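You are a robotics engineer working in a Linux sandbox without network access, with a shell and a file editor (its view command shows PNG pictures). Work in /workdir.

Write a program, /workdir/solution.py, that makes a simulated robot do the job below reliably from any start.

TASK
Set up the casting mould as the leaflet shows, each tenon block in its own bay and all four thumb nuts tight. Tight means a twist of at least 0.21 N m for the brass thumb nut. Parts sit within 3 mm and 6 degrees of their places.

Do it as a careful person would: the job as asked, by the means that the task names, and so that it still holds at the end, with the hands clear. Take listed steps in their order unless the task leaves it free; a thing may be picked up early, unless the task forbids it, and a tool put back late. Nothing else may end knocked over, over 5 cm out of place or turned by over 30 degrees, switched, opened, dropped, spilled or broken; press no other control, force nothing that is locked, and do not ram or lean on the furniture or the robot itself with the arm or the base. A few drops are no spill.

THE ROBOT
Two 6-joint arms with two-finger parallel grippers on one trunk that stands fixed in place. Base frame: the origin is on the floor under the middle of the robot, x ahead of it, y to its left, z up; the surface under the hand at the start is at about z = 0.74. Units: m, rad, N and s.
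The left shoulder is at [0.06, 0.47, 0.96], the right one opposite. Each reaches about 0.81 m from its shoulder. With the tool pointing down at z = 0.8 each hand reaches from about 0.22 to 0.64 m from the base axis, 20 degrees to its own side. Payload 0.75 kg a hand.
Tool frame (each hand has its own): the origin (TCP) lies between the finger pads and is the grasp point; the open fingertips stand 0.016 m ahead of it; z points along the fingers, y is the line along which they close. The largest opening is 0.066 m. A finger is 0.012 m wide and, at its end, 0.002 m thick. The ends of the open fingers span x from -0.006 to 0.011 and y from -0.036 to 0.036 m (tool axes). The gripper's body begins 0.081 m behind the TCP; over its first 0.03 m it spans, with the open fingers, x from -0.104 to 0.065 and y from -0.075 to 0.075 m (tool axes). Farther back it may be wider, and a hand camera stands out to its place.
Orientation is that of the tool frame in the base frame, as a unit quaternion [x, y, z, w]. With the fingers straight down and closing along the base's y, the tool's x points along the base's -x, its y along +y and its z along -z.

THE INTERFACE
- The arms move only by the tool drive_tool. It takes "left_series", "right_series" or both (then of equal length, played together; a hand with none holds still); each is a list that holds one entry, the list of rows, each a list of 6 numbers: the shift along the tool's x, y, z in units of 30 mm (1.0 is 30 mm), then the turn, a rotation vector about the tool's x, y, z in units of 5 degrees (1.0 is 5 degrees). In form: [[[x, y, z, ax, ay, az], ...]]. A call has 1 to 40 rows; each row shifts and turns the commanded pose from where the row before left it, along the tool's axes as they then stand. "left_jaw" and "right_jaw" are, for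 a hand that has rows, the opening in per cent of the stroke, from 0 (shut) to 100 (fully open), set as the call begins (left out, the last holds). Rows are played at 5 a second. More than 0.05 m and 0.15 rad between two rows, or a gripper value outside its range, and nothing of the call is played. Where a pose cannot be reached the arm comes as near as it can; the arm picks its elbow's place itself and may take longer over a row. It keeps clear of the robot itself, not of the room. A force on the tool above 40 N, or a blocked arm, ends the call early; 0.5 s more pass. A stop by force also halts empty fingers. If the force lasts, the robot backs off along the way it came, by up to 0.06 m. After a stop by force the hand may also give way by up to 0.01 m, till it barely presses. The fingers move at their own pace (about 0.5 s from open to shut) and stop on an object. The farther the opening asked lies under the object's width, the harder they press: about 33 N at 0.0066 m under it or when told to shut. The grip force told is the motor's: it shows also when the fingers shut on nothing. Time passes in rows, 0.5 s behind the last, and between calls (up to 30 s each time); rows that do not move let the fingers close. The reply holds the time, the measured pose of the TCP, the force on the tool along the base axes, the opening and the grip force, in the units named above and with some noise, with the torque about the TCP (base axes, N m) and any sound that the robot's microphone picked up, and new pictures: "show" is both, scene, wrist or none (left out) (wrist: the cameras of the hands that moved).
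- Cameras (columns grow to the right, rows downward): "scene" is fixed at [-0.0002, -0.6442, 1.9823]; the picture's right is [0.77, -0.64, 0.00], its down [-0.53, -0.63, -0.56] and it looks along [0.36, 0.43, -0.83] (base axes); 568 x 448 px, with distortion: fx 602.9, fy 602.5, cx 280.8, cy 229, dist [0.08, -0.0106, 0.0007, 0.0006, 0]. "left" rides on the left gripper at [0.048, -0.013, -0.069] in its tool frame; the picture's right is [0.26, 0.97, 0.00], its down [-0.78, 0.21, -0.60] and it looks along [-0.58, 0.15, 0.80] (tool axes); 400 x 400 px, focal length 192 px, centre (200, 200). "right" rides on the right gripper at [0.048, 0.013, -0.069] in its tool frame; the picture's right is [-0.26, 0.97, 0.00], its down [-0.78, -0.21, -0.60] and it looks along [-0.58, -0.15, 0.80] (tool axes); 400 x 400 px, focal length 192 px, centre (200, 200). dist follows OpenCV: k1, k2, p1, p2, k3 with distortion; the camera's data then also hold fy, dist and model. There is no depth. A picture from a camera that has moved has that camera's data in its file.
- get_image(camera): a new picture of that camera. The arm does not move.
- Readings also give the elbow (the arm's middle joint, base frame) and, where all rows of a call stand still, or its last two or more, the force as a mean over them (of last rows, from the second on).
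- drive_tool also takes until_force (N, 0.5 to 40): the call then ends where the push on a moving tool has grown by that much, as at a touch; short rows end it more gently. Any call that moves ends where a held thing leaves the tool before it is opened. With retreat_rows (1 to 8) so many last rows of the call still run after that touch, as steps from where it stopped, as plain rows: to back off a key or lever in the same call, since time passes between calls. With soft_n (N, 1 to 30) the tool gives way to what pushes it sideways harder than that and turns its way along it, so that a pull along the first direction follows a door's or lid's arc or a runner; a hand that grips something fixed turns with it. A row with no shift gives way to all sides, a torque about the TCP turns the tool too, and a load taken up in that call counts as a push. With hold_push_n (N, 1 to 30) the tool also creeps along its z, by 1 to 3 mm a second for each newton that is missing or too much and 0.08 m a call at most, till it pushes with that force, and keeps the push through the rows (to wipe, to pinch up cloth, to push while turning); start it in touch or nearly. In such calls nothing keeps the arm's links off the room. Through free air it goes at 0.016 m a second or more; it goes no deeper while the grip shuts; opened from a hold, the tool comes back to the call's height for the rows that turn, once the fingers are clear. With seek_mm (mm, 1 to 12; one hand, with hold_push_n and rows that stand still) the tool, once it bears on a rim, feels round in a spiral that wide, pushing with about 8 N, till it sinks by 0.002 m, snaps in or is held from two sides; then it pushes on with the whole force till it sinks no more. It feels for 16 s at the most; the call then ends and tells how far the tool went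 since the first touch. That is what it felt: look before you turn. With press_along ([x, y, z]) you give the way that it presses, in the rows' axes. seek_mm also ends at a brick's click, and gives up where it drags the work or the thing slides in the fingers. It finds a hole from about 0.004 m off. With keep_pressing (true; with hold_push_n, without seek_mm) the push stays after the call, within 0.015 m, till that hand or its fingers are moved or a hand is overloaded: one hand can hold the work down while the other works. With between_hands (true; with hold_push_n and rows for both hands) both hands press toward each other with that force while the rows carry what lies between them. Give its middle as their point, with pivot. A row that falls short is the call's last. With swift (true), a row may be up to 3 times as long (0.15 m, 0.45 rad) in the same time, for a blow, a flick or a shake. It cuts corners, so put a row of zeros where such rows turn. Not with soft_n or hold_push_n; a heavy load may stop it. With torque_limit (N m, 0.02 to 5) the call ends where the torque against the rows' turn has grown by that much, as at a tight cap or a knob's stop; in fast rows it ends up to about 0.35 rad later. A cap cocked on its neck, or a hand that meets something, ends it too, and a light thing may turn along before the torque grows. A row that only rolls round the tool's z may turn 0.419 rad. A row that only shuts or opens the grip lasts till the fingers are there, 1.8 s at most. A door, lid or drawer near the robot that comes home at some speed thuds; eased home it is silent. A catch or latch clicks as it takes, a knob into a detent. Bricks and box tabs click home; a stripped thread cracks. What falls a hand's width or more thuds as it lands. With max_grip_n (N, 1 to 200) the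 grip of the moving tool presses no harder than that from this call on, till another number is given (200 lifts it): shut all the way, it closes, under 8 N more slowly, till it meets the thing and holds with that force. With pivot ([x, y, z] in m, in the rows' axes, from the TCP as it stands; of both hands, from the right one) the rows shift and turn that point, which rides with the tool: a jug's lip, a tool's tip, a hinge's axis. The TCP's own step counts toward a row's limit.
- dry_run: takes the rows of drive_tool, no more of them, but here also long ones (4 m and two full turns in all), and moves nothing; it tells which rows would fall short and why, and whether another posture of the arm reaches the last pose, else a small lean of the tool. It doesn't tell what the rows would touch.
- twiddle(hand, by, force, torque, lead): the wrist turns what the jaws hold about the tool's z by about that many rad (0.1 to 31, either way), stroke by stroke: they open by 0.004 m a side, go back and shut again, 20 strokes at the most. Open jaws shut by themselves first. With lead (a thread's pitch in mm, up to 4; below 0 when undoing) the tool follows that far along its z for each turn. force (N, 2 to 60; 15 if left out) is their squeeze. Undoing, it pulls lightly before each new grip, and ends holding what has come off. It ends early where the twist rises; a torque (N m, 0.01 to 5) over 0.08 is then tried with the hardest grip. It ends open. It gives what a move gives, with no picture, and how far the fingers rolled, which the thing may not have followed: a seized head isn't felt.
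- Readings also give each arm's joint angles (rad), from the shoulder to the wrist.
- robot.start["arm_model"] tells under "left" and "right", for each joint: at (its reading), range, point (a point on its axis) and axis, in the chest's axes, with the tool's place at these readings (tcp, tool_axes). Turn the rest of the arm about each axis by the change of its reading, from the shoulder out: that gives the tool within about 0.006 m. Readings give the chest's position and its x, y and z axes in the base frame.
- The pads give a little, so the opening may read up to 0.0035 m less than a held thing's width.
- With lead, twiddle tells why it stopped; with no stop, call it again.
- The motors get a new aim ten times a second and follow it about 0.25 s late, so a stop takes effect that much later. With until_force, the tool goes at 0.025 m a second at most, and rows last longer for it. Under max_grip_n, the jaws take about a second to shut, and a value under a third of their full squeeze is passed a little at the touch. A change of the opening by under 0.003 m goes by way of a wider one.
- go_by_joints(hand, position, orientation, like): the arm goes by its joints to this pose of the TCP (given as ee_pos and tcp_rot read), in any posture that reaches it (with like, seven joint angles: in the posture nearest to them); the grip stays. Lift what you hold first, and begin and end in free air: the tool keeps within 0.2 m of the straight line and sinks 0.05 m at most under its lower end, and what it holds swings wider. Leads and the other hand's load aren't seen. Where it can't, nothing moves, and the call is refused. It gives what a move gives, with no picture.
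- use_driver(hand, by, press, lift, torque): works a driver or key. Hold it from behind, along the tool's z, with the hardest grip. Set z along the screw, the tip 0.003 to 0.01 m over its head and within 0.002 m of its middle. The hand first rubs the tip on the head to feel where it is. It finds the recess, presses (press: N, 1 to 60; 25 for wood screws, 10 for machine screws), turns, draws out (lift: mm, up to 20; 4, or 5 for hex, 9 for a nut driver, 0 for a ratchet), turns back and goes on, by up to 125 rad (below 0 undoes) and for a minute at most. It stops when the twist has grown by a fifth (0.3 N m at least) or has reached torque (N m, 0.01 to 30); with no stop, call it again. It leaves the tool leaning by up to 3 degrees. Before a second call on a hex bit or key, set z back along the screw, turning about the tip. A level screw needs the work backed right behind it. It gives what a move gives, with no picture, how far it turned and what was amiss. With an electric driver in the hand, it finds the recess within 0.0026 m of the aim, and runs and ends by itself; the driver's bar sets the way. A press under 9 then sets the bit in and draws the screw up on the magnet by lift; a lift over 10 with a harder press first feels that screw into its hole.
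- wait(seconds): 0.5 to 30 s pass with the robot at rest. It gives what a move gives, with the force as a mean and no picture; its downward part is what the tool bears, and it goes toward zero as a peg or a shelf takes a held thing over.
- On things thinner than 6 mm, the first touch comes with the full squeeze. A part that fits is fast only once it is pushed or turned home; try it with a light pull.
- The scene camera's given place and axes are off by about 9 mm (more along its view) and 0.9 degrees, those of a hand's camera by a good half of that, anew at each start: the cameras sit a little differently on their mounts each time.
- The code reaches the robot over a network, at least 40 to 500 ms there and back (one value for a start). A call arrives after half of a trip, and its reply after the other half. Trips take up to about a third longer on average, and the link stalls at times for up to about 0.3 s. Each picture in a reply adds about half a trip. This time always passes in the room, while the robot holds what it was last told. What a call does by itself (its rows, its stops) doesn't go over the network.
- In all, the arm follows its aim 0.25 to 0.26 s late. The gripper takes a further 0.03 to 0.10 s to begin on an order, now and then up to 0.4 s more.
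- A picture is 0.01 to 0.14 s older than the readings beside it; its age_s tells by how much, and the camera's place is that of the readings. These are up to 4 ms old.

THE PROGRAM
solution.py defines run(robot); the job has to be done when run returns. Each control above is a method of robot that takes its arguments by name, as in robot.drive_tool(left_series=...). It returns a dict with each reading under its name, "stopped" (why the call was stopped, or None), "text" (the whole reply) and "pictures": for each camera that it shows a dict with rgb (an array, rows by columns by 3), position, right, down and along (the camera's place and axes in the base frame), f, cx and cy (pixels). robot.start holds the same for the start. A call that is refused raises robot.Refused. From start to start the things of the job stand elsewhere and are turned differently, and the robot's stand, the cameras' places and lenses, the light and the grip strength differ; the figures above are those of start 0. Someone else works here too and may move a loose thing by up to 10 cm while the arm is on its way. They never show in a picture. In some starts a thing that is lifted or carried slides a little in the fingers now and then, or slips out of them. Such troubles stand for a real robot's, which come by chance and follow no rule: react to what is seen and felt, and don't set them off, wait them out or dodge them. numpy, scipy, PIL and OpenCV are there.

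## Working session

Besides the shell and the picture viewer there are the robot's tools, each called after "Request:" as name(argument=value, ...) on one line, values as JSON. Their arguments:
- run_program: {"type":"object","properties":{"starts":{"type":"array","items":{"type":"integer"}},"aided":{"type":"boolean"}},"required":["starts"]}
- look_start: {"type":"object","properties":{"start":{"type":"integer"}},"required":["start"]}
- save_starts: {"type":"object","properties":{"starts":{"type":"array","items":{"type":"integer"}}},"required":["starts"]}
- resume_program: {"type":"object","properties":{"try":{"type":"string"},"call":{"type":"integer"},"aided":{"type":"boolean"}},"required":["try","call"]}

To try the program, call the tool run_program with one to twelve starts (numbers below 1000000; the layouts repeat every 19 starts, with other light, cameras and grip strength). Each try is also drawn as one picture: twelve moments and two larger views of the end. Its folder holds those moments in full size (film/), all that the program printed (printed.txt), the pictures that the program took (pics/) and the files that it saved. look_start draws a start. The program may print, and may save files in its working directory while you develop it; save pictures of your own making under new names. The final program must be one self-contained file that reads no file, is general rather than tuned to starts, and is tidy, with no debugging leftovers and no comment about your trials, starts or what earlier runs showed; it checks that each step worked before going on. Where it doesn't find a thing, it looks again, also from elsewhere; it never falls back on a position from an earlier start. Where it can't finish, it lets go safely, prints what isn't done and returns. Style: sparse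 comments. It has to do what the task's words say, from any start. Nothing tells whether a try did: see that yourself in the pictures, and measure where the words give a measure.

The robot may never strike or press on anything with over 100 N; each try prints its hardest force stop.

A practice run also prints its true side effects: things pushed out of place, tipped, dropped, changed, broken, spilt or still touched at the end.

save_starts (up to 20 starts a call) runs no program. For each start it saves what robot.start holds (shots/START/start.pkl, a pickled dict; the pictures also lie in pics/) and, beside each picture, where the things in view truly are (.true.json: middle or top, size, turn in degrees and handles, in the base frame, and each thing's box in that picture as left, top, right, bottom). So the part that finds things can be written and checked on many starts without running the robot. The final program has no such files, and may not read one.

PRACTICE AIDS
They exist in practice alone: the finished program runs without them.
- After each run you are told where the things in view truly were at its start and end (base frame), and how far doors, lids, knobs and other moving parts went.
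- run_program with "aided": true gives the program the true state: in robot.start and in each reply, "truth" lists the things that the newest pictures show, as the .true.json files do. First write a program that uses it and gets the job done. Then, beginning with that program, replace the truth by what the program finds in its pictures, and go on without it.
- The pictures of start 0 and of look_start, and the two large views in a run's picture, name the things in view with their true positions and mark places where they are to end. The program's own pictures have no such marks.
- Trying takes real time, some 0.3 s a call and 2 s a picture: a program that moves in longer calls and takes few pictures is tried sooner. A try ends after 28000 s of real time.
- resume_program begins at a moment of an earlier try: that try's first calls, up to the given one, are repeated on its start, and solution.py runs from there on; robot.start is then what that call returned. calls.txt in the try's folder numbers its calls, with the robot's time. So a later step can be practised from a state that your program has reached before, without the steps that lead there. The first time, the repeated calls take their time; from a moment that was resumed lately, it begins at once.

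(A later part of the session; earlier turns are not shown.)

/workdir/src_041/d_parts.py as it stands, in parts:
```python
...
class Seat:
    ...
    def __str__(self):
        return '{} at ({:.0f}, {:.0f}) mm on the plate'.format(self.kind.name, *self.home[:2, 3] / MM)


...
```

Request:
run_program(starts=[1900,1902,1904,1905,1906,1907,1908,1909,1910,1911,1913,1915], aided=true)

```text
start 1900: the program ran to its end; ended at 1051 s after 417 calls; force stops 0; side effects: none; picture: runs/042_start1900/film.png
truly, at the start (base frame, m): red tenon block middle [0.364, -0.402, 0.756], turned -94.0 degrees; green tenon block middle [0.306, -0.285, 0.756], turned -5.0 degrees; blue tenon block middle [0.551, -0.379, 0.762], turned -38.0 degrees; yellow end wall middle [0.691, 0.346, 0.763], turned -97.0 degrees; yellow end wall middle [0.628, 0.277, 0.775], turned -90.0 degrees; white bay wall middle [0.397, 0.277, 0.773], turned -90.0 degrees; white bay wall middle [0.442, 0.277, 0.773], turned -90.0 degrees; white bay wall middle [0.487, 0.277, 0.773], turned -90.0 degrees; white bay wall middle [0.532, 0.277, 0.773], turned -90.0 degrees; aluminium clamp bar middle [0.51, -0.127, 0.768], turned -90.0 degrees; aluminium clamp bar middle [0.51, -0.183, 0.768], turned -90.0 degrees; thick red washer middle [0.54, -0.438, 0.744], turned -108.0 degrees; thick red washer middle [0.581, -0.305, 0.756], turned -110.0 degrees; thick red washer middle [0.729, -0.251, 0.744], turned -62.0 degrees; thick red washer middle [0.754, -0.343, 0.744], turned -60.0 degrees; brass thumb nut middle [0.686, -0.32, 0.748], turned -171.0 degrees
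truly, at the end (base frame, m): red tenon block middle [0.449, 0.068, 0.785], turned 91.0 degrees; green tenon block middle [0.496, 0.069, 0.785], turned -89.0 degrees; blue tenon block middle [0.542, 0.069, 0.785], turned 90.0 degrees; yellow end wall middle [0.495, 0.105, 0.792], turned 0.0 degrees; yellow end wall middle [0.497, -0.062, 0.792], turned -180.0 degrees; white bay wall middle [0.565, 0.023, 0.795], turned -90.0 degrees; white bay wall middle [0.519, 0.022, 0.795], turned 90.0 degrees; white bay wall middle [0.366, 0.174, 0.758], turned -90.0 degrees; white bay wall middle [0.473, 0.022, 0.795], turned -89.0 degrees; aluminium clamp bar middle [0.51, -0.127, 0.768], turned -90.0 degrees; aluminium clamp bar middle [0.51, -0.183, 0.768], turned -90.0 degrees; thick red washer middle [0.54, -0.438, 0.744], turned -108.0 degrees; thick red washer middle [0.581, -0.305, 0.756], turned -110.0 degrees; thick red washer middle [0.729, -0.251, 0.744], turned -62.0 degrees; thick red washer middle [0.754, -0.343, 0.744], turned -60.0 degrees; brass thumb nut middle [0.686, -0.32, 0.748], turned -171.0 degrees
seated 8 stages [0, 0, 0, 0] troubles 12 cpu 236

start 1902: the program ran to its end; ended at 1881 s after 988 calls; force stops 0; side effects: none; picture: runs/042_start1902/film.png
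truly, at the start (base frame, m): red tenon block middle [0.401, -0.195, 0.768], turned 93.0 degrees; green tenon block middle [0.46, -0.172, 0.768], turned -60.0 degrees; blue tenon block middle [0.701, -0.173, 0.756], turned -110.0 degrees; yellow end wall middle [0.581, 0.377, 0.775], turned -90.0 degrees; yellow end wall middle [0.629, 0.462, 0.775], turned -91.0 degrees; white bay wall middle [0.397, 0.377, 0.773], turned -90.0 degrees; white bay wall middle [0.442, 0.377, 0.773], turned -90.0 degrees; white bay wall middle [0.487, 0.377, 0.773], turned -90.0 degrees; white bay wall middle [0.532, 0.377, 0.773], turned -90.0 degrees; aluminium clamp bar middle [0.51, -0.027, 0.768], turned -90.0 degrees; aluminium clamp bar middle [0.562, -0.277, 0.746], turned 88.0 degrees; thick red washer middle [0.327, -0.14, 0.744], turned 8.0 degrees; thick red washer middle [0.539, -0.065, 0.756], turned -103.0 degrees; thick red washer middle [0.417, -0.097, 0.756], turned -11.0 degrees; thick red washer middle [0.564, -0.188, 0.756], turned -40.0 degrees; brass thumb nut middle [0.359, -0.024, 0.751], turned 128.0 degrees
truly, at the end (base frame, m): red tenon block middle [0.449, 0.168, 0.785], turned 90.0 degrees; green tenon block middle [0.496, 0.168, 0.785], turned -90.0 degrees; blue tenon block middle [0.541, 0.168, 0.785], turned 91.0 degrees; yellow end wall middle [0.495, 0.039, 0.792], turned 180.0 degrees; yellow end wall middle [0.495, 0.205, 0.792], turned 0.0 degrees; white bay wall middle [0.564, 0.121, 0.795], turned 90.0 degrees; white bay wall middle [0.472, 0.122, 0.795], turned -90.0 degrees; white bay wall middle [0.426, 0.121, 0.795], turned 90.0 degrees; white bay wall middle [0.518, 0.122, 0.795], turned -90.0 degrees; aluminium clamp bar middle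 [0.496, 0.163, 0.822], turned -90.0 degrees; aluminium clamp bar middle [0.494, 0.081, 0.822], turned -90.0 degrees; thick red washer middle [0.591, 0.163, 0.832], turned 45.0 degrees; thick red washer middle [0.398, 0.08, 0.832], turned -90.0 degrees; thick red washer middle [0.591, 0.079, 0.832], turned 10.0 degrees; thick red washer middle [0.399, 0.164, 0.832], turned 13.0 degrees; brass thumb nut middle [0.591, 0.164, 0.852], turned -127.0 degrees
seated 19 stages [0, 0, 0, 0] troubles 7 cpu 358

start 1904: the program ran to its end; ended at 2056 s after 1194 calls; force stops 7, the hardest at 42 N; side effects: none; picture: runs/042_start1904/film.png
truly, at the start (base frame, m): red tenon block middle [0.35, -0.262, 0.756], turned 158.0 degrees; green tenon block middle [0.425, -0.238, 0.768], turned -82.0 degrees; blue tenon block middle [0.561, -0.252, 0.768], turned -113.0 degrees; yellow end wall middle [0.631, 0.277, 0.775], turned -90.0 degrees; yellow end wall middle [0.678, 0.277, 0.775], turned -90.0 degrees; white bay wall middle [0.447, 0.277, 0.773], turned -90.0 degrees; white bay wall middle [0.492, 0.277, 0.773], turned -90.0 degrees; white bay wall middle [0.537, 0.277, 0.773], turned -90.0 degrees; white bay wall middle [0.582, 0.277, 0.773], turned -90.0 degrees; aluminium clamp bar middle [0.56, -0.127, 0.768], turned -90.0 degrees; aluminium clamp bar middle [0.665, -0.415, 0.746], turned -85.0 degrees; thick red washer middle [0.411, -0.355, 0.75], turned -130.0 degrees; thick red washer middle [0.326, -0.161, 0.744], turned 98.0 degrees; thick red washer middle [0.534, -0.173, 0.756], turned -130.0 degrees; thick red washer middle [0.337, 0.018, 0.744], turned 109.0 degrees; brass thumb nut middle [0.734, -0.262, 0.748], turned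 -41.0 degrees
truly, at the end (base frame, m): red tenon block middle [0.5, 0.068, 0.785], turned 89.0 degrees; green tenon block middle [0.546, 0.067, 0.785], turned -91.0 degrees; blue tenon block middle [0.592, 0.066, 0.785], turned -91.0 degrees; yellow end wall middle [0.545, -0.063, 0.792], turned 179.0 degrees; yellow end wall middle [0.546, 0.103, 0.792], turned -1.0 degrees; white bay wall middle [0.614, 0.02, 0.795], turned -91.0 degrees; white bay wall middle [0.568, 0.02, 0.795], turned -91.0 degrees; white bay wall middle [0.477, 0.021, 0.795], turned -91.0 degrees; white bay wall middle [0.522, 0.021, 0.795], turned -91.0 degrees; aluminium clamp bar middle [0.546, 0.062, 0.822], turned -91.0 degrees; aluminium clamp bar middle [0.546, -0.023, 0.822], turned -91.0 degrees; thick red washer middle [0.45, 0.064, 0.833], turned -80.0 degrees; thick red washer middle [0.642, -0.023, 0.832], turned 150.0 degrees; thick red washer middle [0.449, -0.021, 0.833], turned 85.0 degrees; brass thumb nut middle [0.641, -0.023, 0.852], turned -131.0 degrees; brass thumb nut middle [0.455, 0.01, 0.782], turned -104.0 degrees
seated 17 stages [0, 0, 0, 0] troubles 13 cpu 254

start 1905: the program ran to its end; ended at 1592 s after 619 calls; force stops 0; side effects: none; picture: runs/042_start1905/film.png
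truly, at the start (base frame, m): red tenon block middle [0.424, -0.304, 0.756], turned 106.0 degrees; green tenon block middle [0.602, -0.299, 0.756], turned -129.0 degrees; blue tenon block middle [0.569, -0.199, 0.768], turned -168.0 degrees; yellow end wall middle [0.673, 0.186, 0.763], turned -93.0 degrees; yellow end wall middle [0.702, 0.443, 0.763], turned 69.0 degrees; white bay wall middle [0.397, 0.377, 0.773], turned -90.0 degrees; white bay wall middle [0.442, 0.377, 0.773], turned -90.0 degrees; white bay wall middle [0.487, 0.377, 0.773], turned -90.0 degrees; white bay wall middle [0.532, 0.377, 0.773], turned -90.0 degrees; aluminium clamp bar middle [0.268, -0.085, 0.746], turned 164.0 degrees; aluminium clamp bar middle [0.51, -0.083, 0.768], turned -90.0 degrees; thick red washer middle [0.498, -0.126, 0.756], turned -110.0 degrees; thick red washer middle [0.632, -0.234, 0.756], turned 160.0 degrees; thick red washer middle [0.724, -0.197, 0.744], turned -12.0 degrees; thick red washer middle [0.542, -0.269, 0.744], turned -44.0 degrees; brass thumb nut middle [0.32, -0.263, 0.748], turned -111.0 degrees
truly, at the end (base frame, m): red tenon block middle [0.45, 0.168, 0.785], turned 89.0 degrees; green tenon block middle [0.495, 0.168, 0.785], turned -90.0 degrees; blue tenon block middle [0.542, 0.168, 0.785], turned 90.0 degrees; yellow end wall middle [0.495, 0.205, 0.792], turned 0.0 degrees; yellow end wall middle [0.495, 0.038, 0.792], turned 180.0 degrees; white bay wall middle [0.564, 0.121, 0.795], turned 90.0 degrees; white bay wall middle [0.469, 0.126, 0.801], turned -100.0 degrees; white bay wall middle [0.47, 0.121, 0.826], turned -89.0 degrees; white bay wall middle [0.518, 0.122, 0.795], turned -90.0 degrees; aluminium clamp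 bar middle [0.268, -0.085, 0.746], turned 164.0 degrees; aluminium clamp bar middle [0.51, -0.083, 0.768], turned -90.0 degrees; thick red washer middle [0.498, -0.126, 0.756], turned -110.0 degrees; thick red washer middle [0.632, -0.234, 0.756], turned 160.0 degrees; thick red washer middle [0.724, -0.197, 0.744], turned -12.0 degrees; thick red washer middle [0.542, -0.269, 0.744], turned -44.0 degrees; brass thumb nut middle [0.32, -0.263, 0.748], turned -111.0 degrees
seated 7 stages [0, 0, 0, 0] troubles 13 cpu 522

start 1906: the program ran to its end; ended at 2127 s after 1035 calls; force stops 0; side effects: none; picture: runs/042_start1906/film.png
truly, at the start (base frame, m): red tenon block middle [0.333, -0.305, 0.756], turned 85.0 degrees; green tenon block middle [0.519, -0.177, 0.768], turned -40.0 degrees; blue tenon block middle [0.718, -0.184, 0.756], turned -59.0 degrees; yellow end wall middle [0.581, 0.327, 0.775], turned -90.0 degrees; yellow end wall middle [0.628, 0.327, 0.775], turned -90.0 degrees; white bay wall middle [0.397, 0.327, 0.773], turned -90.0 degrees; white bay wall middle [0.442, 0.327, 0.773], turned -90.0 degrees; white bay wall middle [0.487, 0.327, 0.773], turned -90.0 degrees; white bay wall middle [0.532, 0.327, 0.773], turned -90.0 degrees; aluminium clamp bar middle [0.51, -0.077, 0.768], turned -90.0 degrees; aluminium clamp bar middle [0.641, -0.397, 0.746], turned 96.0 degrees; thick red washer middle [0.376, -0.36, 0.744], turned 57.0 degrees; thick red washer middle [0.592, -0.14, 0.756], turned -158.0 degrees; thick red washer middle [0.229, -0.018, 0.744], turned -112.0 degrees; thick red washer middle [0.335, -0.225, 0.744], turned 11.0 degrees; brass thumb nut middle [0.445, -0.291, 0.76], turned 128.0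 degrees
truly, at the end (base frame, m): red tenon block middle [0.455, 0.114, 0.785], turned 91.0 degrees; green tenon block middle [0.501, 0.114, 0.785], turned 91.0 degrees; blue tenon block middle [0.547, 0.115, 0.785], turned 91.0 degrees; yellow end wall middle [0.503, -0.015, 0.792], turned -179.0 degrees; yellow end wall middle [0.501, 0.151, 0.792], turned 1.0 degrees; white bay wall middle [0.57, 0.068, 0.795], turned -89.0 degrees; white bay wall middle [0.524, 0.068, 0.795], turned 91.0 degrees; white bay wall middle [0.433, 0.067, 0.795], turned -89.0 degrees; white bay wall middle [0.479, 0.068, 0.795], turned -89.0 degrees; aluminium clamp bar middle [0.502, 0.11, 0.822], turned -89.0 degrees; aluminium clamp bar middle [0.389, 0.08, 0.793], turned 47.0 degrees; thick red washer middle [0.376, -0.36, 0.744], turned 57.0 degrees; thick red washer middle [0.592, -0.14, 0.756], turned -158.0 degrees; thick red washer middle [0.229, -0.018, 0.744], turned -112.0 degrees; thick red washer middle [0.335, -0.225, 0.744], turned 11.0 degrees; brass thumb nut middle [0.445, -0.291, 0.76], turned 128.0 degrees
seated 10 stages [0, 0, 0, 0] troubles 14 cpu 225

start 1907: the program ran to its end; ended at 1626 s after 934 calls; force stops 0; side effects: none; picture: runs/042_start1907/film.png
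truly, at the start (base frame, m): red tenon block middle [0.378, -0.036, 0.756], turned 110.0 degrees; green tenon block middle [0.738, -0.293, 0.756], turned -76.0 degrees; blue tenon block middle [0.373, -0.219, 0.756], turned -4.0 degrees; yellow end wall middle [0.631, 0.277, 0.775], turned -90.0 degrees; yellow end wall middle [0.678, 0.277, 0.775], turned -90.0 degrees; white bay wall middle [0.447, 0.277, 0.773], turned -90.0 degrees; white bay wall middle [0.492, 0.277, 0.773], turned -90.0 degrees; white bay wall middle [0.537, 0.277, 0.773], turned -90.0 degrees; white bay wall middle [0.582, 0.277, 0.773], turned -90.0 degrees; aluminium clamp bar middle [0.56, -0.127, 0.768], turned -90.0 degrees; aluminium clamp bar middle [0.56, -0.183, 0.768], turned -90.0 degrees; thick red washer middle [0.504, -0.446, 0.744], turned 161.0 degrees; thick red washer middle [0.338, -0.346, 0.744], turned -175.0 degrees; thick red washer middle [0.599, -0.268, 0.756], turned 48.0 degrees; thick red washer middle [0.537, -0.387, 0.744], turned 57.0 degrees; brass thumb nut middle [0.372, -0.142, 0.748], turned 172.0 degrees
truly, at the end (base frame, m): red tenon block middle [0.498, 0.067, 0.785], turned 90.0 degrees; green tenon block middle [0.544, 0.066, 0.785], turned -91.0 degrees; blue tenon block middle [0.59, 0.066, 0.785], turned -90.0 degrees; yellow end wall middle [0.543, -0.063, 0.792], turned 180.0 degrees; yellow end wall middle [0.544, 0.103, 0.792], turned -1.0 degrees; white bay wall middle [0.52, 0.02, 0.795], turned 90.0 degrees; white bay wall middle [0.612, 0.019, 0.795], turned -90.0 degrees; white bay wall middle [0.474, 0.021, 0.795], turned 90.0 degrees; white bay wall middle [0.566, 0.02, 0.795], turned -90.0 degrees; aluminium clamp bar middle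 [0.542, -0.022, 0.822], turned -91.0 degrees; aluminium clamp bar middle [0.543, 0.063, 0.822], turned 90.0 degrees; thick red washer middle [0.447, 0.063, 0.832], turned 139.0 degrees; thick red washer middle [0.446, -0.021, 0.832], turned 114.0 degrees; thick red washer middle [0.639, -0.023, 0.832], turned 7.0 degrees; thick red washer middle [0.64, 0.061, 0.832], turned 73.0 degrees; brass thumb nut middle [0.447, -0.021, 0.852], turned 117.0 degrees
seated 19 stages [0, 0, 0, 0] troubles 9 cpu 234

start 1908: the program ran to its end; ended at 1809 s after 953 calls; force stops 0; side effects: none; picture: runs/042_start1908/film.png
truly, at the start (base frame, m): red tenon block middle [0.695, -0.321, 0.756], turned 145.0 degrees; green tenon block middle [0.581, -0.399, 0.756], turned -26.0 degrees; blue tenon block middle [0.336, -0.163, 0.756], turned 73.0 degrees; yellow end wall middle [0.581, 0.277, 0.775], turned -90.0 degrees; yellow end wall middle [0.628, 0.277, 0.775], turned -90.0 degrees; white bay wall middle [0.397, 0.277, 0.773], turned -90.0 degrees; white bay wall middle [0.442, 0.277, 0.773], turned -90.0 degrees; white bay wall middle [0.487, 0.277, 0.773], turned -90.0 degrees; white bay wall middle [0.532, 0.277, 0.773], turned -90.0 degrees; aluminium clamp bar middle [0.365, -0.242, 0.758], turned -91.0 degrees; aluminium clamp bar middle [0.51, -0.183, 0.768], turned -90.0 degrees; thick red washer middle [0.633, -0.442, 0.744], turned -23.0 degrees; thick red washer middle [0.463, -0.351, 0.756], turned 115.0 degrees; thick red washer middle [0.355, -0.304, 0.744], turned -109.0 degrees; thick red washer middle [0.331, -0.403, 0.744], turned -161.0 degrees; brass thumb nut middle [0.524, -0.395, 0.748], turned 117.0 degrees
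truly, at the end (base frame, m): red tenon block middle [0.449, 0.068, 0.785], turned 90.0 degrees; green tenon block middle [0.495, 0.068, 0.785], turned 90.0 degrees; blue tenon block middle [0.542, 0.068, 0.785], turned -90.0 degrees; yellow end wall middle [0.495, -0.062, 0.792], turned 180.0 degrees; yellow end wall middle [0.495, 0.104, 0.792], turned 0.0 degrees; white bay wall middle [0.518, 0.02, 0.795], turned 90.0 degrees; white bay wall middle [0.564, 0.02, 0.795], turned -90.0 degrees; white bay wall middle [0.426, 0.02, 0.795], turned -90.0 degrees; white bay wall middle [0.472, 0.02, 0.795], turned -90.0 degrees; aluminium clamp bar middle [0.498, 0.086, 0.822], turned -90.0 degrees; aluminium clamp bar middle [0.496, 0.062, 0.822], turned -90.0 degrees; thick red washer middle [0.633, -0.442, 0.744], turned -23.0 degrees; thick red washer middle [0.463, -0.351, 0.756], turned 115.0 degrees; thick red washer middle [0.355, -0.304, 0.744], turned -109.0 degrees; thick red washer middle [0.331, -0.403, 0.744], turned -161.0 degrees; brass thumb nut middle [0.524, -0.395, 0.748], turned 117.0 degrees
seated 10 stages [0, 0, 0, 0] troubles 15 cpu 201

start 1909: the program ran to its end; ended at 1817 s after 864 calls; force stops 0; side effects: none; picture: runs/042_start1909/film.png
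truly, at the start (base frame, m): red tenon block middle [0.498, -0.389, 0.756], turned 122.0 degrees; green tenon block middle [0.354, -0.167, 0.756], turned -18.0 degrees; blue tenon block middle [0.553, -0.26, 0.768], turned -25.0 degrees; yellow end wall middle [0.631, 0.277, 0.775], turned -90.0 degrees; yellow end wall middle [0.678, 0.277, 0.775], turned -90.0 degrees; white bay wall middle [0.447, 0.277, 0.773], turned -90.0 degrees; white bay wall middle [0.492, 0.277, 0.773], turned -90.0 degrees; white bay wall middle [0.537, 0.277, 0.773], turned -90.0 degrees; white bay wall middle [0.582, 0.277, 0.773], turned -90.0 degrees; aluminium clamp bar middle [0.56, -0.127, 0.768], turned -90.0 degrees; aluminium clamp bar middle [0.56, -0.183, 0.768], turned -90.0 degrees; thick red washer middle [0.616, -0.266, 0.756], turned -166.0 degrees; thick red washer middle [0.65, -0.429, 0.744], turned -178.0 degrees; thick red washer middle [0.619, -0.355, 0.756], turned 3.0 degrees; thick red washer middle [0.704, -0.418, 0.744], turned -29.0 degrees; brass thumb nut middle [0.76, -0.331, 0.748], turned 38.0 degrees
truly, at the end (base frame, m): red tenon block middle [0.497, 0.068, 0.785], turned -89.0 degrees; green tenon block middle [0.543, 0.068, 0.785], turned 90.0 degrees; blue tenon block middle [0.59, 0.068, 0.785], turned 90.0 degrees; yellow end wall middle [0.544, -0.061, 0.792], turned -180.0 degrees; yellow end wall middle [0.543, 0.104, 0.792], turned -180.0 degrees; white bay wall middle [0.613, 0.022, 0.795], turned -89.0 degrees; white bay wall middle [0.567, 0.021, 0.795], turned -89.0 degrees; white bay wall middle [0.521, 0.022, 0.795], turned -89.0 degrees; white bay wall middle [0.475, 0.021, 0.795], turned -90.0 degrees; aluminium clamp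 bar middle [0.543, -0.02, 0.822], turned -90.0 degrees; aluminium clamp bar middle [0.543, 0.064, 0.822], turned 90.0 degrees; thick red washer middle [0.448, 0.063, 0.832], turned 178.0 degrees; thick red washer middle [0.448, -0.021, 0.832], turned -129.0 degrees; thick red washer middle [0.639, 0.064, 0.832], turned -9.0 degrees; thick red washer middle [0.64, -0.02, 0.832], turned -30.0 degrees; brass thumb nut middle [0.448, -0.021, 0.852], turned 106.0 degrees
seated 19 stages [0, 0, 0, 0] troubles 1 cpu 278

start 1910: the program ran to its end; ended at 1695 s after 738 calls; force stops 11, the hardest at 40 N; side effects: none; picture: runs/042_start1910/film.png
truly, at the start (base frame, m): red tenon block middle [0.719, -0.271, 0.756], turned -163.0 degrees; green tenon block middle [0.378, -0.359, 0.756], turned 38.0 degrees; blue tenon block middle [0.319, -0.12, 0.756], turned 165.0 degrees; yellow end wall middle [0.581, 0.327, 0.775], turned -90.0 degrees; yellow end wall middle [0.628, 0.327, 0.775], turned -90.0 degrees; white bay wall middle [0.397, 0.327, 0.773], turned -90.0 degrees; white bay wall middle [0.442, 0.327, 0.773], turned -90.0 degrees; white bay wall middle [0.487, 0.327, 0.773], turned -90.0 degrees; white bay wall middle [0.532, 0.327, 0.773], turned -90.0 degrees; aluminium clamp bar middle [0.51, -0.077, 0.768], turned -90.0 degrees; aluminium clamp bar middle [0.51, -0.133, 0.768], turned -90.0 degrees; thick red washer middle [0.608, -0.4, 0.744], turned -130.0 degrees; thick red washer middle [0.578, -0.211, 0.756], turned 169.0 degrees; thick red washer middle [0.298, -0.27, 0.744], turned 107.0 degrees; thick red washer middle [0.251, -0.007, 0.744], turned 161.0 degrees; brass thumb nut middle [0.588, -0.323, 0.755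], turned -179.0 degrees
truly, at the end (base frame, m): red tenon block middle [0.45, 0.092, 0.785], turned -82.0 degrees; green tenon block middle [0.497, 0.097, 0.785], turned 98.0 degrees; blue tenon block middle [0.542, 0.104, 0.785], turned -82.0 degrees; yellow end wall middle [0.491, 0.134, 0.792], turned -172.0 degrees; yellow end wall middle [0.515, -0.031, 0.792], turned -172.0 degrees; white bay wall middle [0.571, 0.061, 0.795], turned -82.0 degrees; white bay wall middle [0.525, 0.055, 0.795], turned 98.0 degrees; white bay wall middle [0.48, 0.048, 0.795], turned -82.0 degrees; white bay wall middle [0.435, 0.041, 0.795], turned -82.0 degrees; aluminium clamp bar middle [0.497, 0.094, 0.822], turned 98.0 degrees; aluminium clamp bar middle [0.51, 0.011, 0.822], turned 98.0 degrees; thick red washer middle [0.608, -0.4, 0.744], turned -130.0 degrees; thick red washer middle [0.298, -0.27, 0.744], turned 107.0 degrees; brass thumb nut middle [0.588, -0.323, 0.755], turned -179.0 degrees; brass thumb nut middle [0.486, -0.35, 0.748], turned -112.0 degrees; brass thumb nut middle [0.337, 0.252, 0.748], turned 104.0 degrees
seated 11 stages [0, 0, 0, 0] troubles 17 cpu 302

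start 1911: the program ran to its end; ended at 2995 s after 1157 calls; force stops 1, the hardest at 40 N; side effects: none; picture: runs/042_start1911/film.png
truly, at the start (base frame, m): red tenon block middle [0.534, -0.243, 0.768], turned -61.0 degrees; green tenon block middle [0.366, -0.164, 0.756], turned -8.0 degrees; blue tenon block middle [0.456, -0.249, 0.768], turned -6.0 degrees; yellow end wall middle [0.631, 0.277, 0.775], turned -90.0 degrees; yellow end wall middle [0.678, 0.277, 0.775], turned -90.0 degrees; white bay wall middle [0.447, 0.277, 0.773], turned -90.0 degrees; white bay wall middle [0.492, 0.277, 0.773], turned -90.0 degrees; white bay wall middle [0.537, 0.277, 0.773], turned -90.0 degrees; white bay wall middle [0.582, 0.277, 0.773], turned -90.0 degrees; aluminium clamp bar middle [0.56, -0.127, 0.768], turned -90.0 degrees; aluminium clamp bar middle [0.56, -0.183, 0.768], turned -90.0 degrees; thick red washer middle [0.61, -0.418, 0.744], turned 44.0 degrees; thick red washer middle [0.603, -0.225, 0.756], turned 40.0 degrees; thick red washer middle [0.515, -0.436, 0.744], turned 92.0 degrees; thick red washer middle [0.411, -0.181, 0.751], turned 90.0 degrees; brass thumb nut middle [0.711, -0.383, 0.748], turned 50.0 degrees
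truly, at the end (base frame, m): red tenon block middle [0.499, 0.067, 0.785], turned -90.0 degrees; green tenon block middle [0.545, 0.067, 0.785], turned 90.0 degrees; blue tenon block middle [0.59, 0.067, 0.785], turned 89.0 degrees; yellow end wall middle [0.545, 0.104, 0.792], turned 0.0 degrees; yellow end wall middle [0.544, -0.062, 0.792], turned 179.0 degrees; white bay wall middle [0.613, 0.02, 0.795], turned -90.0 degrees; white bay wall middle [0.521, 0.021, 0.795], turned 90.0 degrees; white bay wall middle [0.567, 0.02, 0.795], turned -90.0 degrees; white bay wall middle [0.476, 0.021, 0.795], turned -90.0 degrees; aluminium clamp bar middle [0.543, -0.021, 0.822], turned -91.0 degrees; aluminium clamp bar middle [0.544, 0.063, 0.822], turned 89.0 degrees; thick red washer middle [0.449, 0.064, 0.832], turned 144.0 degrees; thick red washer middle [0.64, -0.021, 0.832], turned 116.0 degrees; thick red washer middle [0.448, -0.021, 0.832], turned -173.0 degrees; thick red washer middle [0.64, 0.062, 0.832], turned -175.0 degrees; brass thumb nut middle [0.64, -0.022, 0.852], turned 47.0 degrees
seated 19 stages [0, 0, 0, 0] troubles 10 cpu 977

start 1913: the program ran to its end; ended at 2680 s after 1616 calls; force stops 2, the hardest at 40 N; side effects: none; picture: runs/042_start1913/film.png
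truly, at the start (base frame, m): red tenon block middle [0.713, -0.224, 0.756], turned -160.0 degrees; green tenon block middle [0.54, -0.23, 0.768], turned 176.0 degrees; blue tenon block middle [0.318, -0.261, 0.756], turned -45.0 degrees; yellow end wall middle [0.581, 0.327, 0.775], turned -90.0 degrees; yellow end wall middle [0.628, 0.327, 0.775], turned -90.0 degrees; white bay wall middle [0.397, 0.327, 0.773], turned -90.0 degrees; white bay wall middle [0.442, 0.327, 0.773], turned -90.0 degrees; white bay wall middle [0.487, 0.327, 0.773], turned -90.0 degrees; white bay wall middle [0.532, 0.327, 0.773], turned -90.0 degrees; aluminium clamp bar middle [0.51, -0.077, 0.768], turned -90.0 degrees; aluminium clamp bar middle [0.51, -0.133, 0.768], turned -90.0 degrees; thick red washer middle [0.432, -0.316, 0.751], turned 36.0 degrees; thick red washer middle [0.614, -0.297, 0.756], turned 99.0 degrees; thick red washer middle [0.53, -0.35, 0.744], turned 48.0 degrees; thick red washer middle [0.356, -0.026, 0.744], turned -29.0 degrees; brass thumb nut middle [0.338, -0.091, 0.748], turned 36.0 degrees
truly, at the end (base frame, m): red tenon block middle [0.431, 0.135, 0.785], turned 90.0 degrees; green tenon block middle [0.477, 0.135, 0.785], turned -90.0 degrees; blue tenon block middle [0.524, 0.134, 0.785], turned -90.0 degrees; yellow end wall middle [0.476, 0.005, 0.792], turned 179.0 degrees; yellow end wall middle [0.311, 0.189, 0.763], turned -89.0 degrees; white bay wall middle [0.271, -0.041, 0.761], turned 61.0 degrees; white bay wall middle [0.27, -0.129, 0.761], turned -119.0 degrees; white bay wall middle [0.455, 0.087, 0.795], turned -91.0 degrees; white bay wall middle [0.5, 0.087, 0.795], turned -91.0 degrees; aluminium clamp bar middle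 [0.429, 0.197, 0.795], turned 178.0 degrees; aluminium clamp bar middle [0.475, 0.284, 0.769], turned 37.0 degrees; thick red washer middle [0.432, -0.317, 0.75], turned 38.0 degrees; thick red washer middle [0.614, -0.297, 0.756], turned 99.0 degrees; thick red washer middle [0.53, -0.35, 0.744], turned 48.0 degrees; thick red washer middle [0.356, -0.026, 0.744], turned -29.0 degrees; brass thumb nut middle [0.338, -0.091, 0.748], turned 36.0 degrees
seated 3 stages [0, 0, 0, 0] troubles 14 cpu 331

start 1915: the program ran to its end; ended at 4411 s after 2630 calls; force stops 1, the hardest at 40 N; side effects: none; picture: runs/042_start1915/film.png
truly, at the start (base frame, m): red tenon block middle [0.331, -0.261, 0.756], turned 15.0 degrees; green tenon block middle [0.59, -0.303, 0.756], turned -156.0 degrees; blue tenon block middle [0.446, -0.281, 0.762], turned 124.0 degrees; yellow end wall middle [0.581, 0.377, 0.775], turned -90.0 degrees; yellow end wall middle [0.628, 0.377, 0.775], turned -90.0 degrees; white bay wall middle [0.397, 0.377, 0.773], turned -90.0 degrees; white bay wall middle [0.442, 0.377, 0.773], turned -90.0 degrees; white bay wall middle [0.487, 0.377, 0.773], turned -90.0 degrees; white bay wall middle [0.532, 0.377, 0.773], turned -90.0 degrees; aluminium clamp bar middle [0.51, -0.027, 0.768], turned -90.0 degrees; aluminium clamp bar middle [0.51, -0.083, 0.768], turned -90.0 degrees; thick red washer middle [0.584, -0.253, 0.756], turned -2.0 degrees; thick red washer middle [0.627, -0.185, 0.756], turned 145.0 degrees; thick red washer middle [0.446, -0.19, 0.756], turned 170.0 degrees; thick red washer middle [0.409, -0.149, 0.756], turned -40.0 degrees; brass thumb nut middle [0.68, -0.155, 0.748], turned -165.0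 degrees
truly, at the end (base frame, m): red tenon block middle [0.45, 0.169, 0.785], turned 89.0 degrees; green tenon block middle [0.496, 0.168, 0.785], turned -92.0 degrees; blue tenon block middle [0.542, 0.168, 0.785], turned 91.0 degrees; yellow end wall middle [0.496, 0.038, 0.792], turned 180.0 degrees; yellow end wall middle [0.496, 0.205, 0.792], turned 0.0 degrees; white bay wall middle [0.279, 0.245, 0.745], turned 89.0 degrees; white bay wall middle [0.565, 0.122, 0.795], turned 90.0 degrees; white bay wall middle [0.316, -0.119, 0.751], turned 126.0 degrees; white bay wall middle [0.52, 0.121, 0.795], turned -90.0 degrees; aluminium clamp bar middle [0.433, 0.37, 0.758], turned -91.0 degrees; aluminium clamp bar middle [0.51, -0.083, 0.768], turned -90.0 degrees; thick red washer middle [0.584, -0.253, 0.756], turned -2.0 degrees; thick red washer middle [0.627, -0.185, 0.756], turned 145.0 degrees; thick red washer middle [0.483, -0.203, 0.756], turned 157.0 degrees; thick red washer middle [0.41, -0.137, 0.756], turned -41.0 degrees; brass thumb nut middle [0.68, -0.155, 0.748], turned -165.0 degrees
seated 6 stages [0, 0, 0, 0] troubles 25 cpu 645
```

```bash
cd /workdir; for s in 1900 1904 1905 1906; do echo == $s; grep -E "DROP|TROUBLE|NOT SEATED" runs/042_start$s/trace.txt | grep -v "for practice" | sed 's/ t[0-9]* / /; s/\.0,/,/g; s/\.0\]/]/g; s/ mm on the plate//' | cut -c1-130 | awk '{k=$0; sub(/^[0-9]* /,"",k); if(k!=p) print; p=k}'; done; echo; echo REAL; for r in runs/036_* runs/038_*; do grep -B2 -E "TROUBLE.*(left the|slipped|held thing)" $r/trace.txt | grep -E "TROUBLE|insert|put down|taken|land|HAND" | sed 's/ t[0-9]* / /' | cut -c1-70 | sed "s/^/${r: -2} /"; done | head -70
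```

```text
== 1900
318 DROP bay wall [2, 183, 126]
340 TROUBLE the left arm stopped in row 8 (left hand): the held thing left the tool; the com
351 TROUBLE no bay wall is found within reach
== 1904
142 DROP red tenon block [-46, 51, 57]
523 TROUBLE the washer cannot be put in as it is held
701 DROP thumb nut [-98, 41, 128]
791 TROUBLE the left arm stopped in row 20 (left hand): FORCE 40 N (the readings are from af
812 TROUBLE the left arm stopped in row 2 (left hand): FORCE 40 N (the readings are from aft
872 DROP thumb nut [-138, -14, 111]
911 TROUBLE the left arm stopped in row 20 (left hand): FORCE 42 N (the readings are from af
938 DROP thumb nut [-100, 47, 129]
971  NOT SEATED thumb nut at (-96, 42) [0.07, 0.1, 0][-0.07, -0.04, 0] [-4.7, -5.7, -91][0.1, 1.8, 0] fit0.00
983 TROUBLE the left arm stopped in row 3 (left hand): FORCE 40 N (the readings are from aft
1058 DROP thumb nut [-95, 42, 179]
1097 TROUBLE the left arm stopped in row 20 (left hand): FORCE 40 N (the readings are from af
1129 TROUBLE the left arm stopped in row 2 (left hand): FORCE 40 N (the readings are from aft
1162 TROUBLE the left arm stopped in row 6 (left hand): FORCE 40 N (the readings are from aft
== 1905
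58 DROP blue tenon block [46, 47, 59]
148 DROP red tenon block [-186, -66, 57]
341 DROP bay wall [1, 75, 159]
433  NOT SEATED bay wall at (-23, 0) [0.08, 0.24, 0.23][0.11, 0.26, 0.28] [3.7, 37.3, 15][-6.3, -89.5, -10.4] fit0.23
536 TROUBLE no bay wall is found within reach
== 1906
374 DROP clamp bar [-96, -34, 214]
416 DROP clamp bar [-35, -182, 172]
597 TROUBLE no clamp bar is found within reach

REAL
70 225  land [1.3, 0.8]
70 228 TROUBLE the left arm stopped in row 7 (left hand): the held thing 
72 150  land [2.8, 0.7]
72 154 TROUBLE the end wall has slipped out of the fingers
73 179  land [2.9, 1.0]
73 183 TROUBLE the end wall has slipped out of the fingers
73 287  taken [-1.1, 0.4, -0.8][-0.1, -0.1, 0.3]
73 287 insert bay wall at (69, 0) mm on the plate
73 288 TROUBLE the left arm stopped in row 8 (left hand): the held thing 
73 925  taken [-1.0, -0.2, 0.7][16.0, 0.3, 88.6]
73 925 insert thumb nut at (-96, -42) mm on the plate
73 928 TROUBLE the right arm stopped in row 9 (right hand): the held thin
74 33  land [1.0]
74 36 TROUBLE the right arm stopped in row 5 (right hand): the held thing
74 643  taken [0.1, -0.0, 0.3][-42.5, 0.1, -42.4]
74 643 insert thumb nut at (96, 42) mm on the plate
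74 644 TROUBLE the left arm stopped in row 9 (left hand): the held thing 
52 38  taken [-0.6, -0.3, -2.2][-0.3, 0.2, -0.1]
52 38 put down
52 39 TROUBLE the right arm stopped in row 8 (right hand): the held thing
53 367  land [2.6, 0.3]
53 371 TROUBLE the clamp bar has slipped out of the fingers
56 210  land [2.6, 1.1]
56 218 TROUBLE the end wall has slipped out of the fingers
56 856  land [0.9]
56 860 TROUBLE the thumb nut has slipped out of the fingers
58 242  land [1.5, 0.5]
58 247 TROUBLE the bay wall has slipped out of the fingers
65 341  land [2.4, 1.5, 1.5, 0.5]
65 345 TROUBLE the bay wall has slipped out of the fingers
```

```bash
cd /workdir; for s in 1908 1910 1913 1915 1911; do echo == $s; grep -E "DROP|TROUBLE|NOT SEATED" runs/042_start$s/trace.txt | grep -v "for practice" | sed 's/ t[0-9]* / /; s/\.0,/,/g; s/\.0\]/]/g; s/ mm on the plate//; s/\[[-0-9., ]*\]\[[-0-9., ]*\] \[/[/' | cut -c1-120 | awk '{k=$0; sub(/^[0-9]* /,"",k); if(k!=p) print; p=k}' | head -34; done
```

```text
== 1908
42 DROP blue tenon block [-226, 40, 28]
65 DROP blue tenon block [18, 80, 291]
174  NOT SEATED red tenon block at (-46, 47) [-0.4, -1.5, 4.1][-4.5, -8.5, -1.1] fit0.49
401 DROP clamp bar [2, 47, 148]
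445  NOT SEATED clamp bar at (0, 42) [0.9, -0.5, 8.5][3, 2, -0] fit0.57
616 TROUBLE no clamp bar is found within reach
830 TROUBLE the fingers did not close on the clamp bar
841 TROUBLE no clamp bar is found within reach
== 1910
143 DROP end wall [101, 172, 173]
245 DROP end wall [7, 76, 120]
373 DROP bay wall [46, 189, 130]
425 DROP bay wall [-202, -72, 89]
489 DROP clamp bar [-185, -119, 19]
603 DROP washer [-95, -74, 150]
616 TROUBLE the left arm stopped in row 2 (left hand): FORCE 40 N (the readings are from aft
644 TROUBLE the right arm stopped in row 5 (right hand): FORCE 40 N (the readings are from a
657 TROUBLE the left arm stopped in row 2 (left hand): FORCE 40 N (the readings are from aft
667 TROUBLE the left arm stopped in row 27 (left hand): FORCE 40 N (the readings are from af
687 TROUBLE the left arm stopped in row 25 (left hand): FORCE 40 N (the readings are from af
719 TROUBLE the right arm stopped in row 5 (right hand): FORCE 40 N (the readings are from a
729 TROUBLE the left arm stopped in row 27 (left hand): FORCE 40 N (the readings are from af
== 1913
38 TROUBLE the right arm stopped in row 8 (right hand): the held thing left the tool; the c
76 DROP blue tenon block [-40, -103, 156]
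190 DROP red tenon block [-228, -122, 27]
251  NOT SEATED red tenon block at (-46, 47) [-0, -0.1, 2.6][-0.3, -3.2, 0.1] fit0.54
271  NOT SEATED red tenon block at (-46, 47) [-0.1, -0.7, 2.6][-1.7, -2.8, -0.5] fit0.56
289  NOT SEATED red tenon block at (-46, 47) [0.1, -1, 2.6][-0.5, -2.8, -0.4] fit0.56
498 DROP clamp bar [1, 43, 122]
557 TROUBLE the left arm stopped in row 3 (left hand): FORCE 40 N (the readings are from aft
639  NOT SEATED clamp bar at (0, 42) [0.8, 0.3, 11.9][1.2, 0.1, 0.1] fit0.41
671  NOT SEATED clamp bar at (0, 42) [0.4, -0.1, 11.7][1, -0.2, -0] fit0.43
702  NOT SEATED clamp bar at (0, 42) [0.7, -0.5, 11.6][0.9, -0.1, -0] fit0.45
733  NOT SEATED clamp bar at (0, 42) [1, -0.7, 11.6][0.9, -0.1, 0] fit0.43
746 DROP clamp bar [-11, 59, 123]
925 DROP clamp bar [-15, 58, 123]
934  NOT SEATED end wall at (0, 83) [0.1, 0.6, 0.3][-0.6, -0.7, 0.1] fit0.42
1010 TROUBLE the end wall is not where it seemed to be
1015  NOT SEATED red tenon block at (-46, 47) [26.1, 33.9, 9.2][0.3, -1, -71.7] fit0.10
1101 TROUBLE the fingers did not close on the clamp bar
1313 TROUBLE no red tenon block is found within reach
== 1915
38 DROP blue tenon block [-90, -295, 75]
140 TROUBLE the left arm stopped in row 5 (left hand): the held thing left the tool; the com
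171  NOT SEATED red tenon block at (-46, 47) [0.5, -1.1, 3.9][-2.5, -12.4, -1.5] fit0.52
203 TROUBLE the end wall has slipped out of the fingers
328 TROUBLE the bay wall has slipped out of the fingers
445 DROP clamp bar [32, -77, 201]
453  NOT SEATED end wall at (0, -83) [0.1, -0.6, 0.7][-0.2, -0, 0.1] fit0.15
572 TROUBLE something is in the way of the left hand
655 TROUBLE the left arm stopped in row 4 (left hand): FORCE 40 N (the readings are from aft
661 DROP bay wall [-183, 173, 160]
723 TROUBLE the end wall cannot be put in as it is held
803 TROUBLE something is in the way of the left hand
992 TROUBLE the fingers did not close on the bay wall
1053 DROP bay wall [-198, -115, 92]
1189 TROUBLE the other hand did not close on the bay wall
1385 TROUBLE the bay wall does not go in
1467 TROUBLE the other hand did not close on the bay wall
1654 TROUBLE the bay wall does not go in
2242 TROUBLE the left arm stopped in row 5 (left hand): the held thing left the tool; the com
2416 TROUBLE the bay wall does not go in
== 1911
41 DROP blue tenon block [-187, -117, 28]
133 DROP red tenon block [-83, -159, 134]
185 TROUBLE the left arm stopped in row 6 (left hand): the held thing left the tool; the com
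214 TROUBLE the left arm stopped in row 5 (left hand): FORCE 40 N (the readings are from aft
243 TROUBLE the end wall has slipped out of the fingers
314 DROP end wall [9, 86, 156]
322  NOT SEATED green tenon block at (0, 47) [-10.4, -31.6, 16.6][52.1, -76.5, -36.1] fit0.07
419 TROUBLE the green tenon block is not where it seemed to be
623 DROP end wall [-218, -152, 41]
651 DROP end wall [-217, -49, 68]
```

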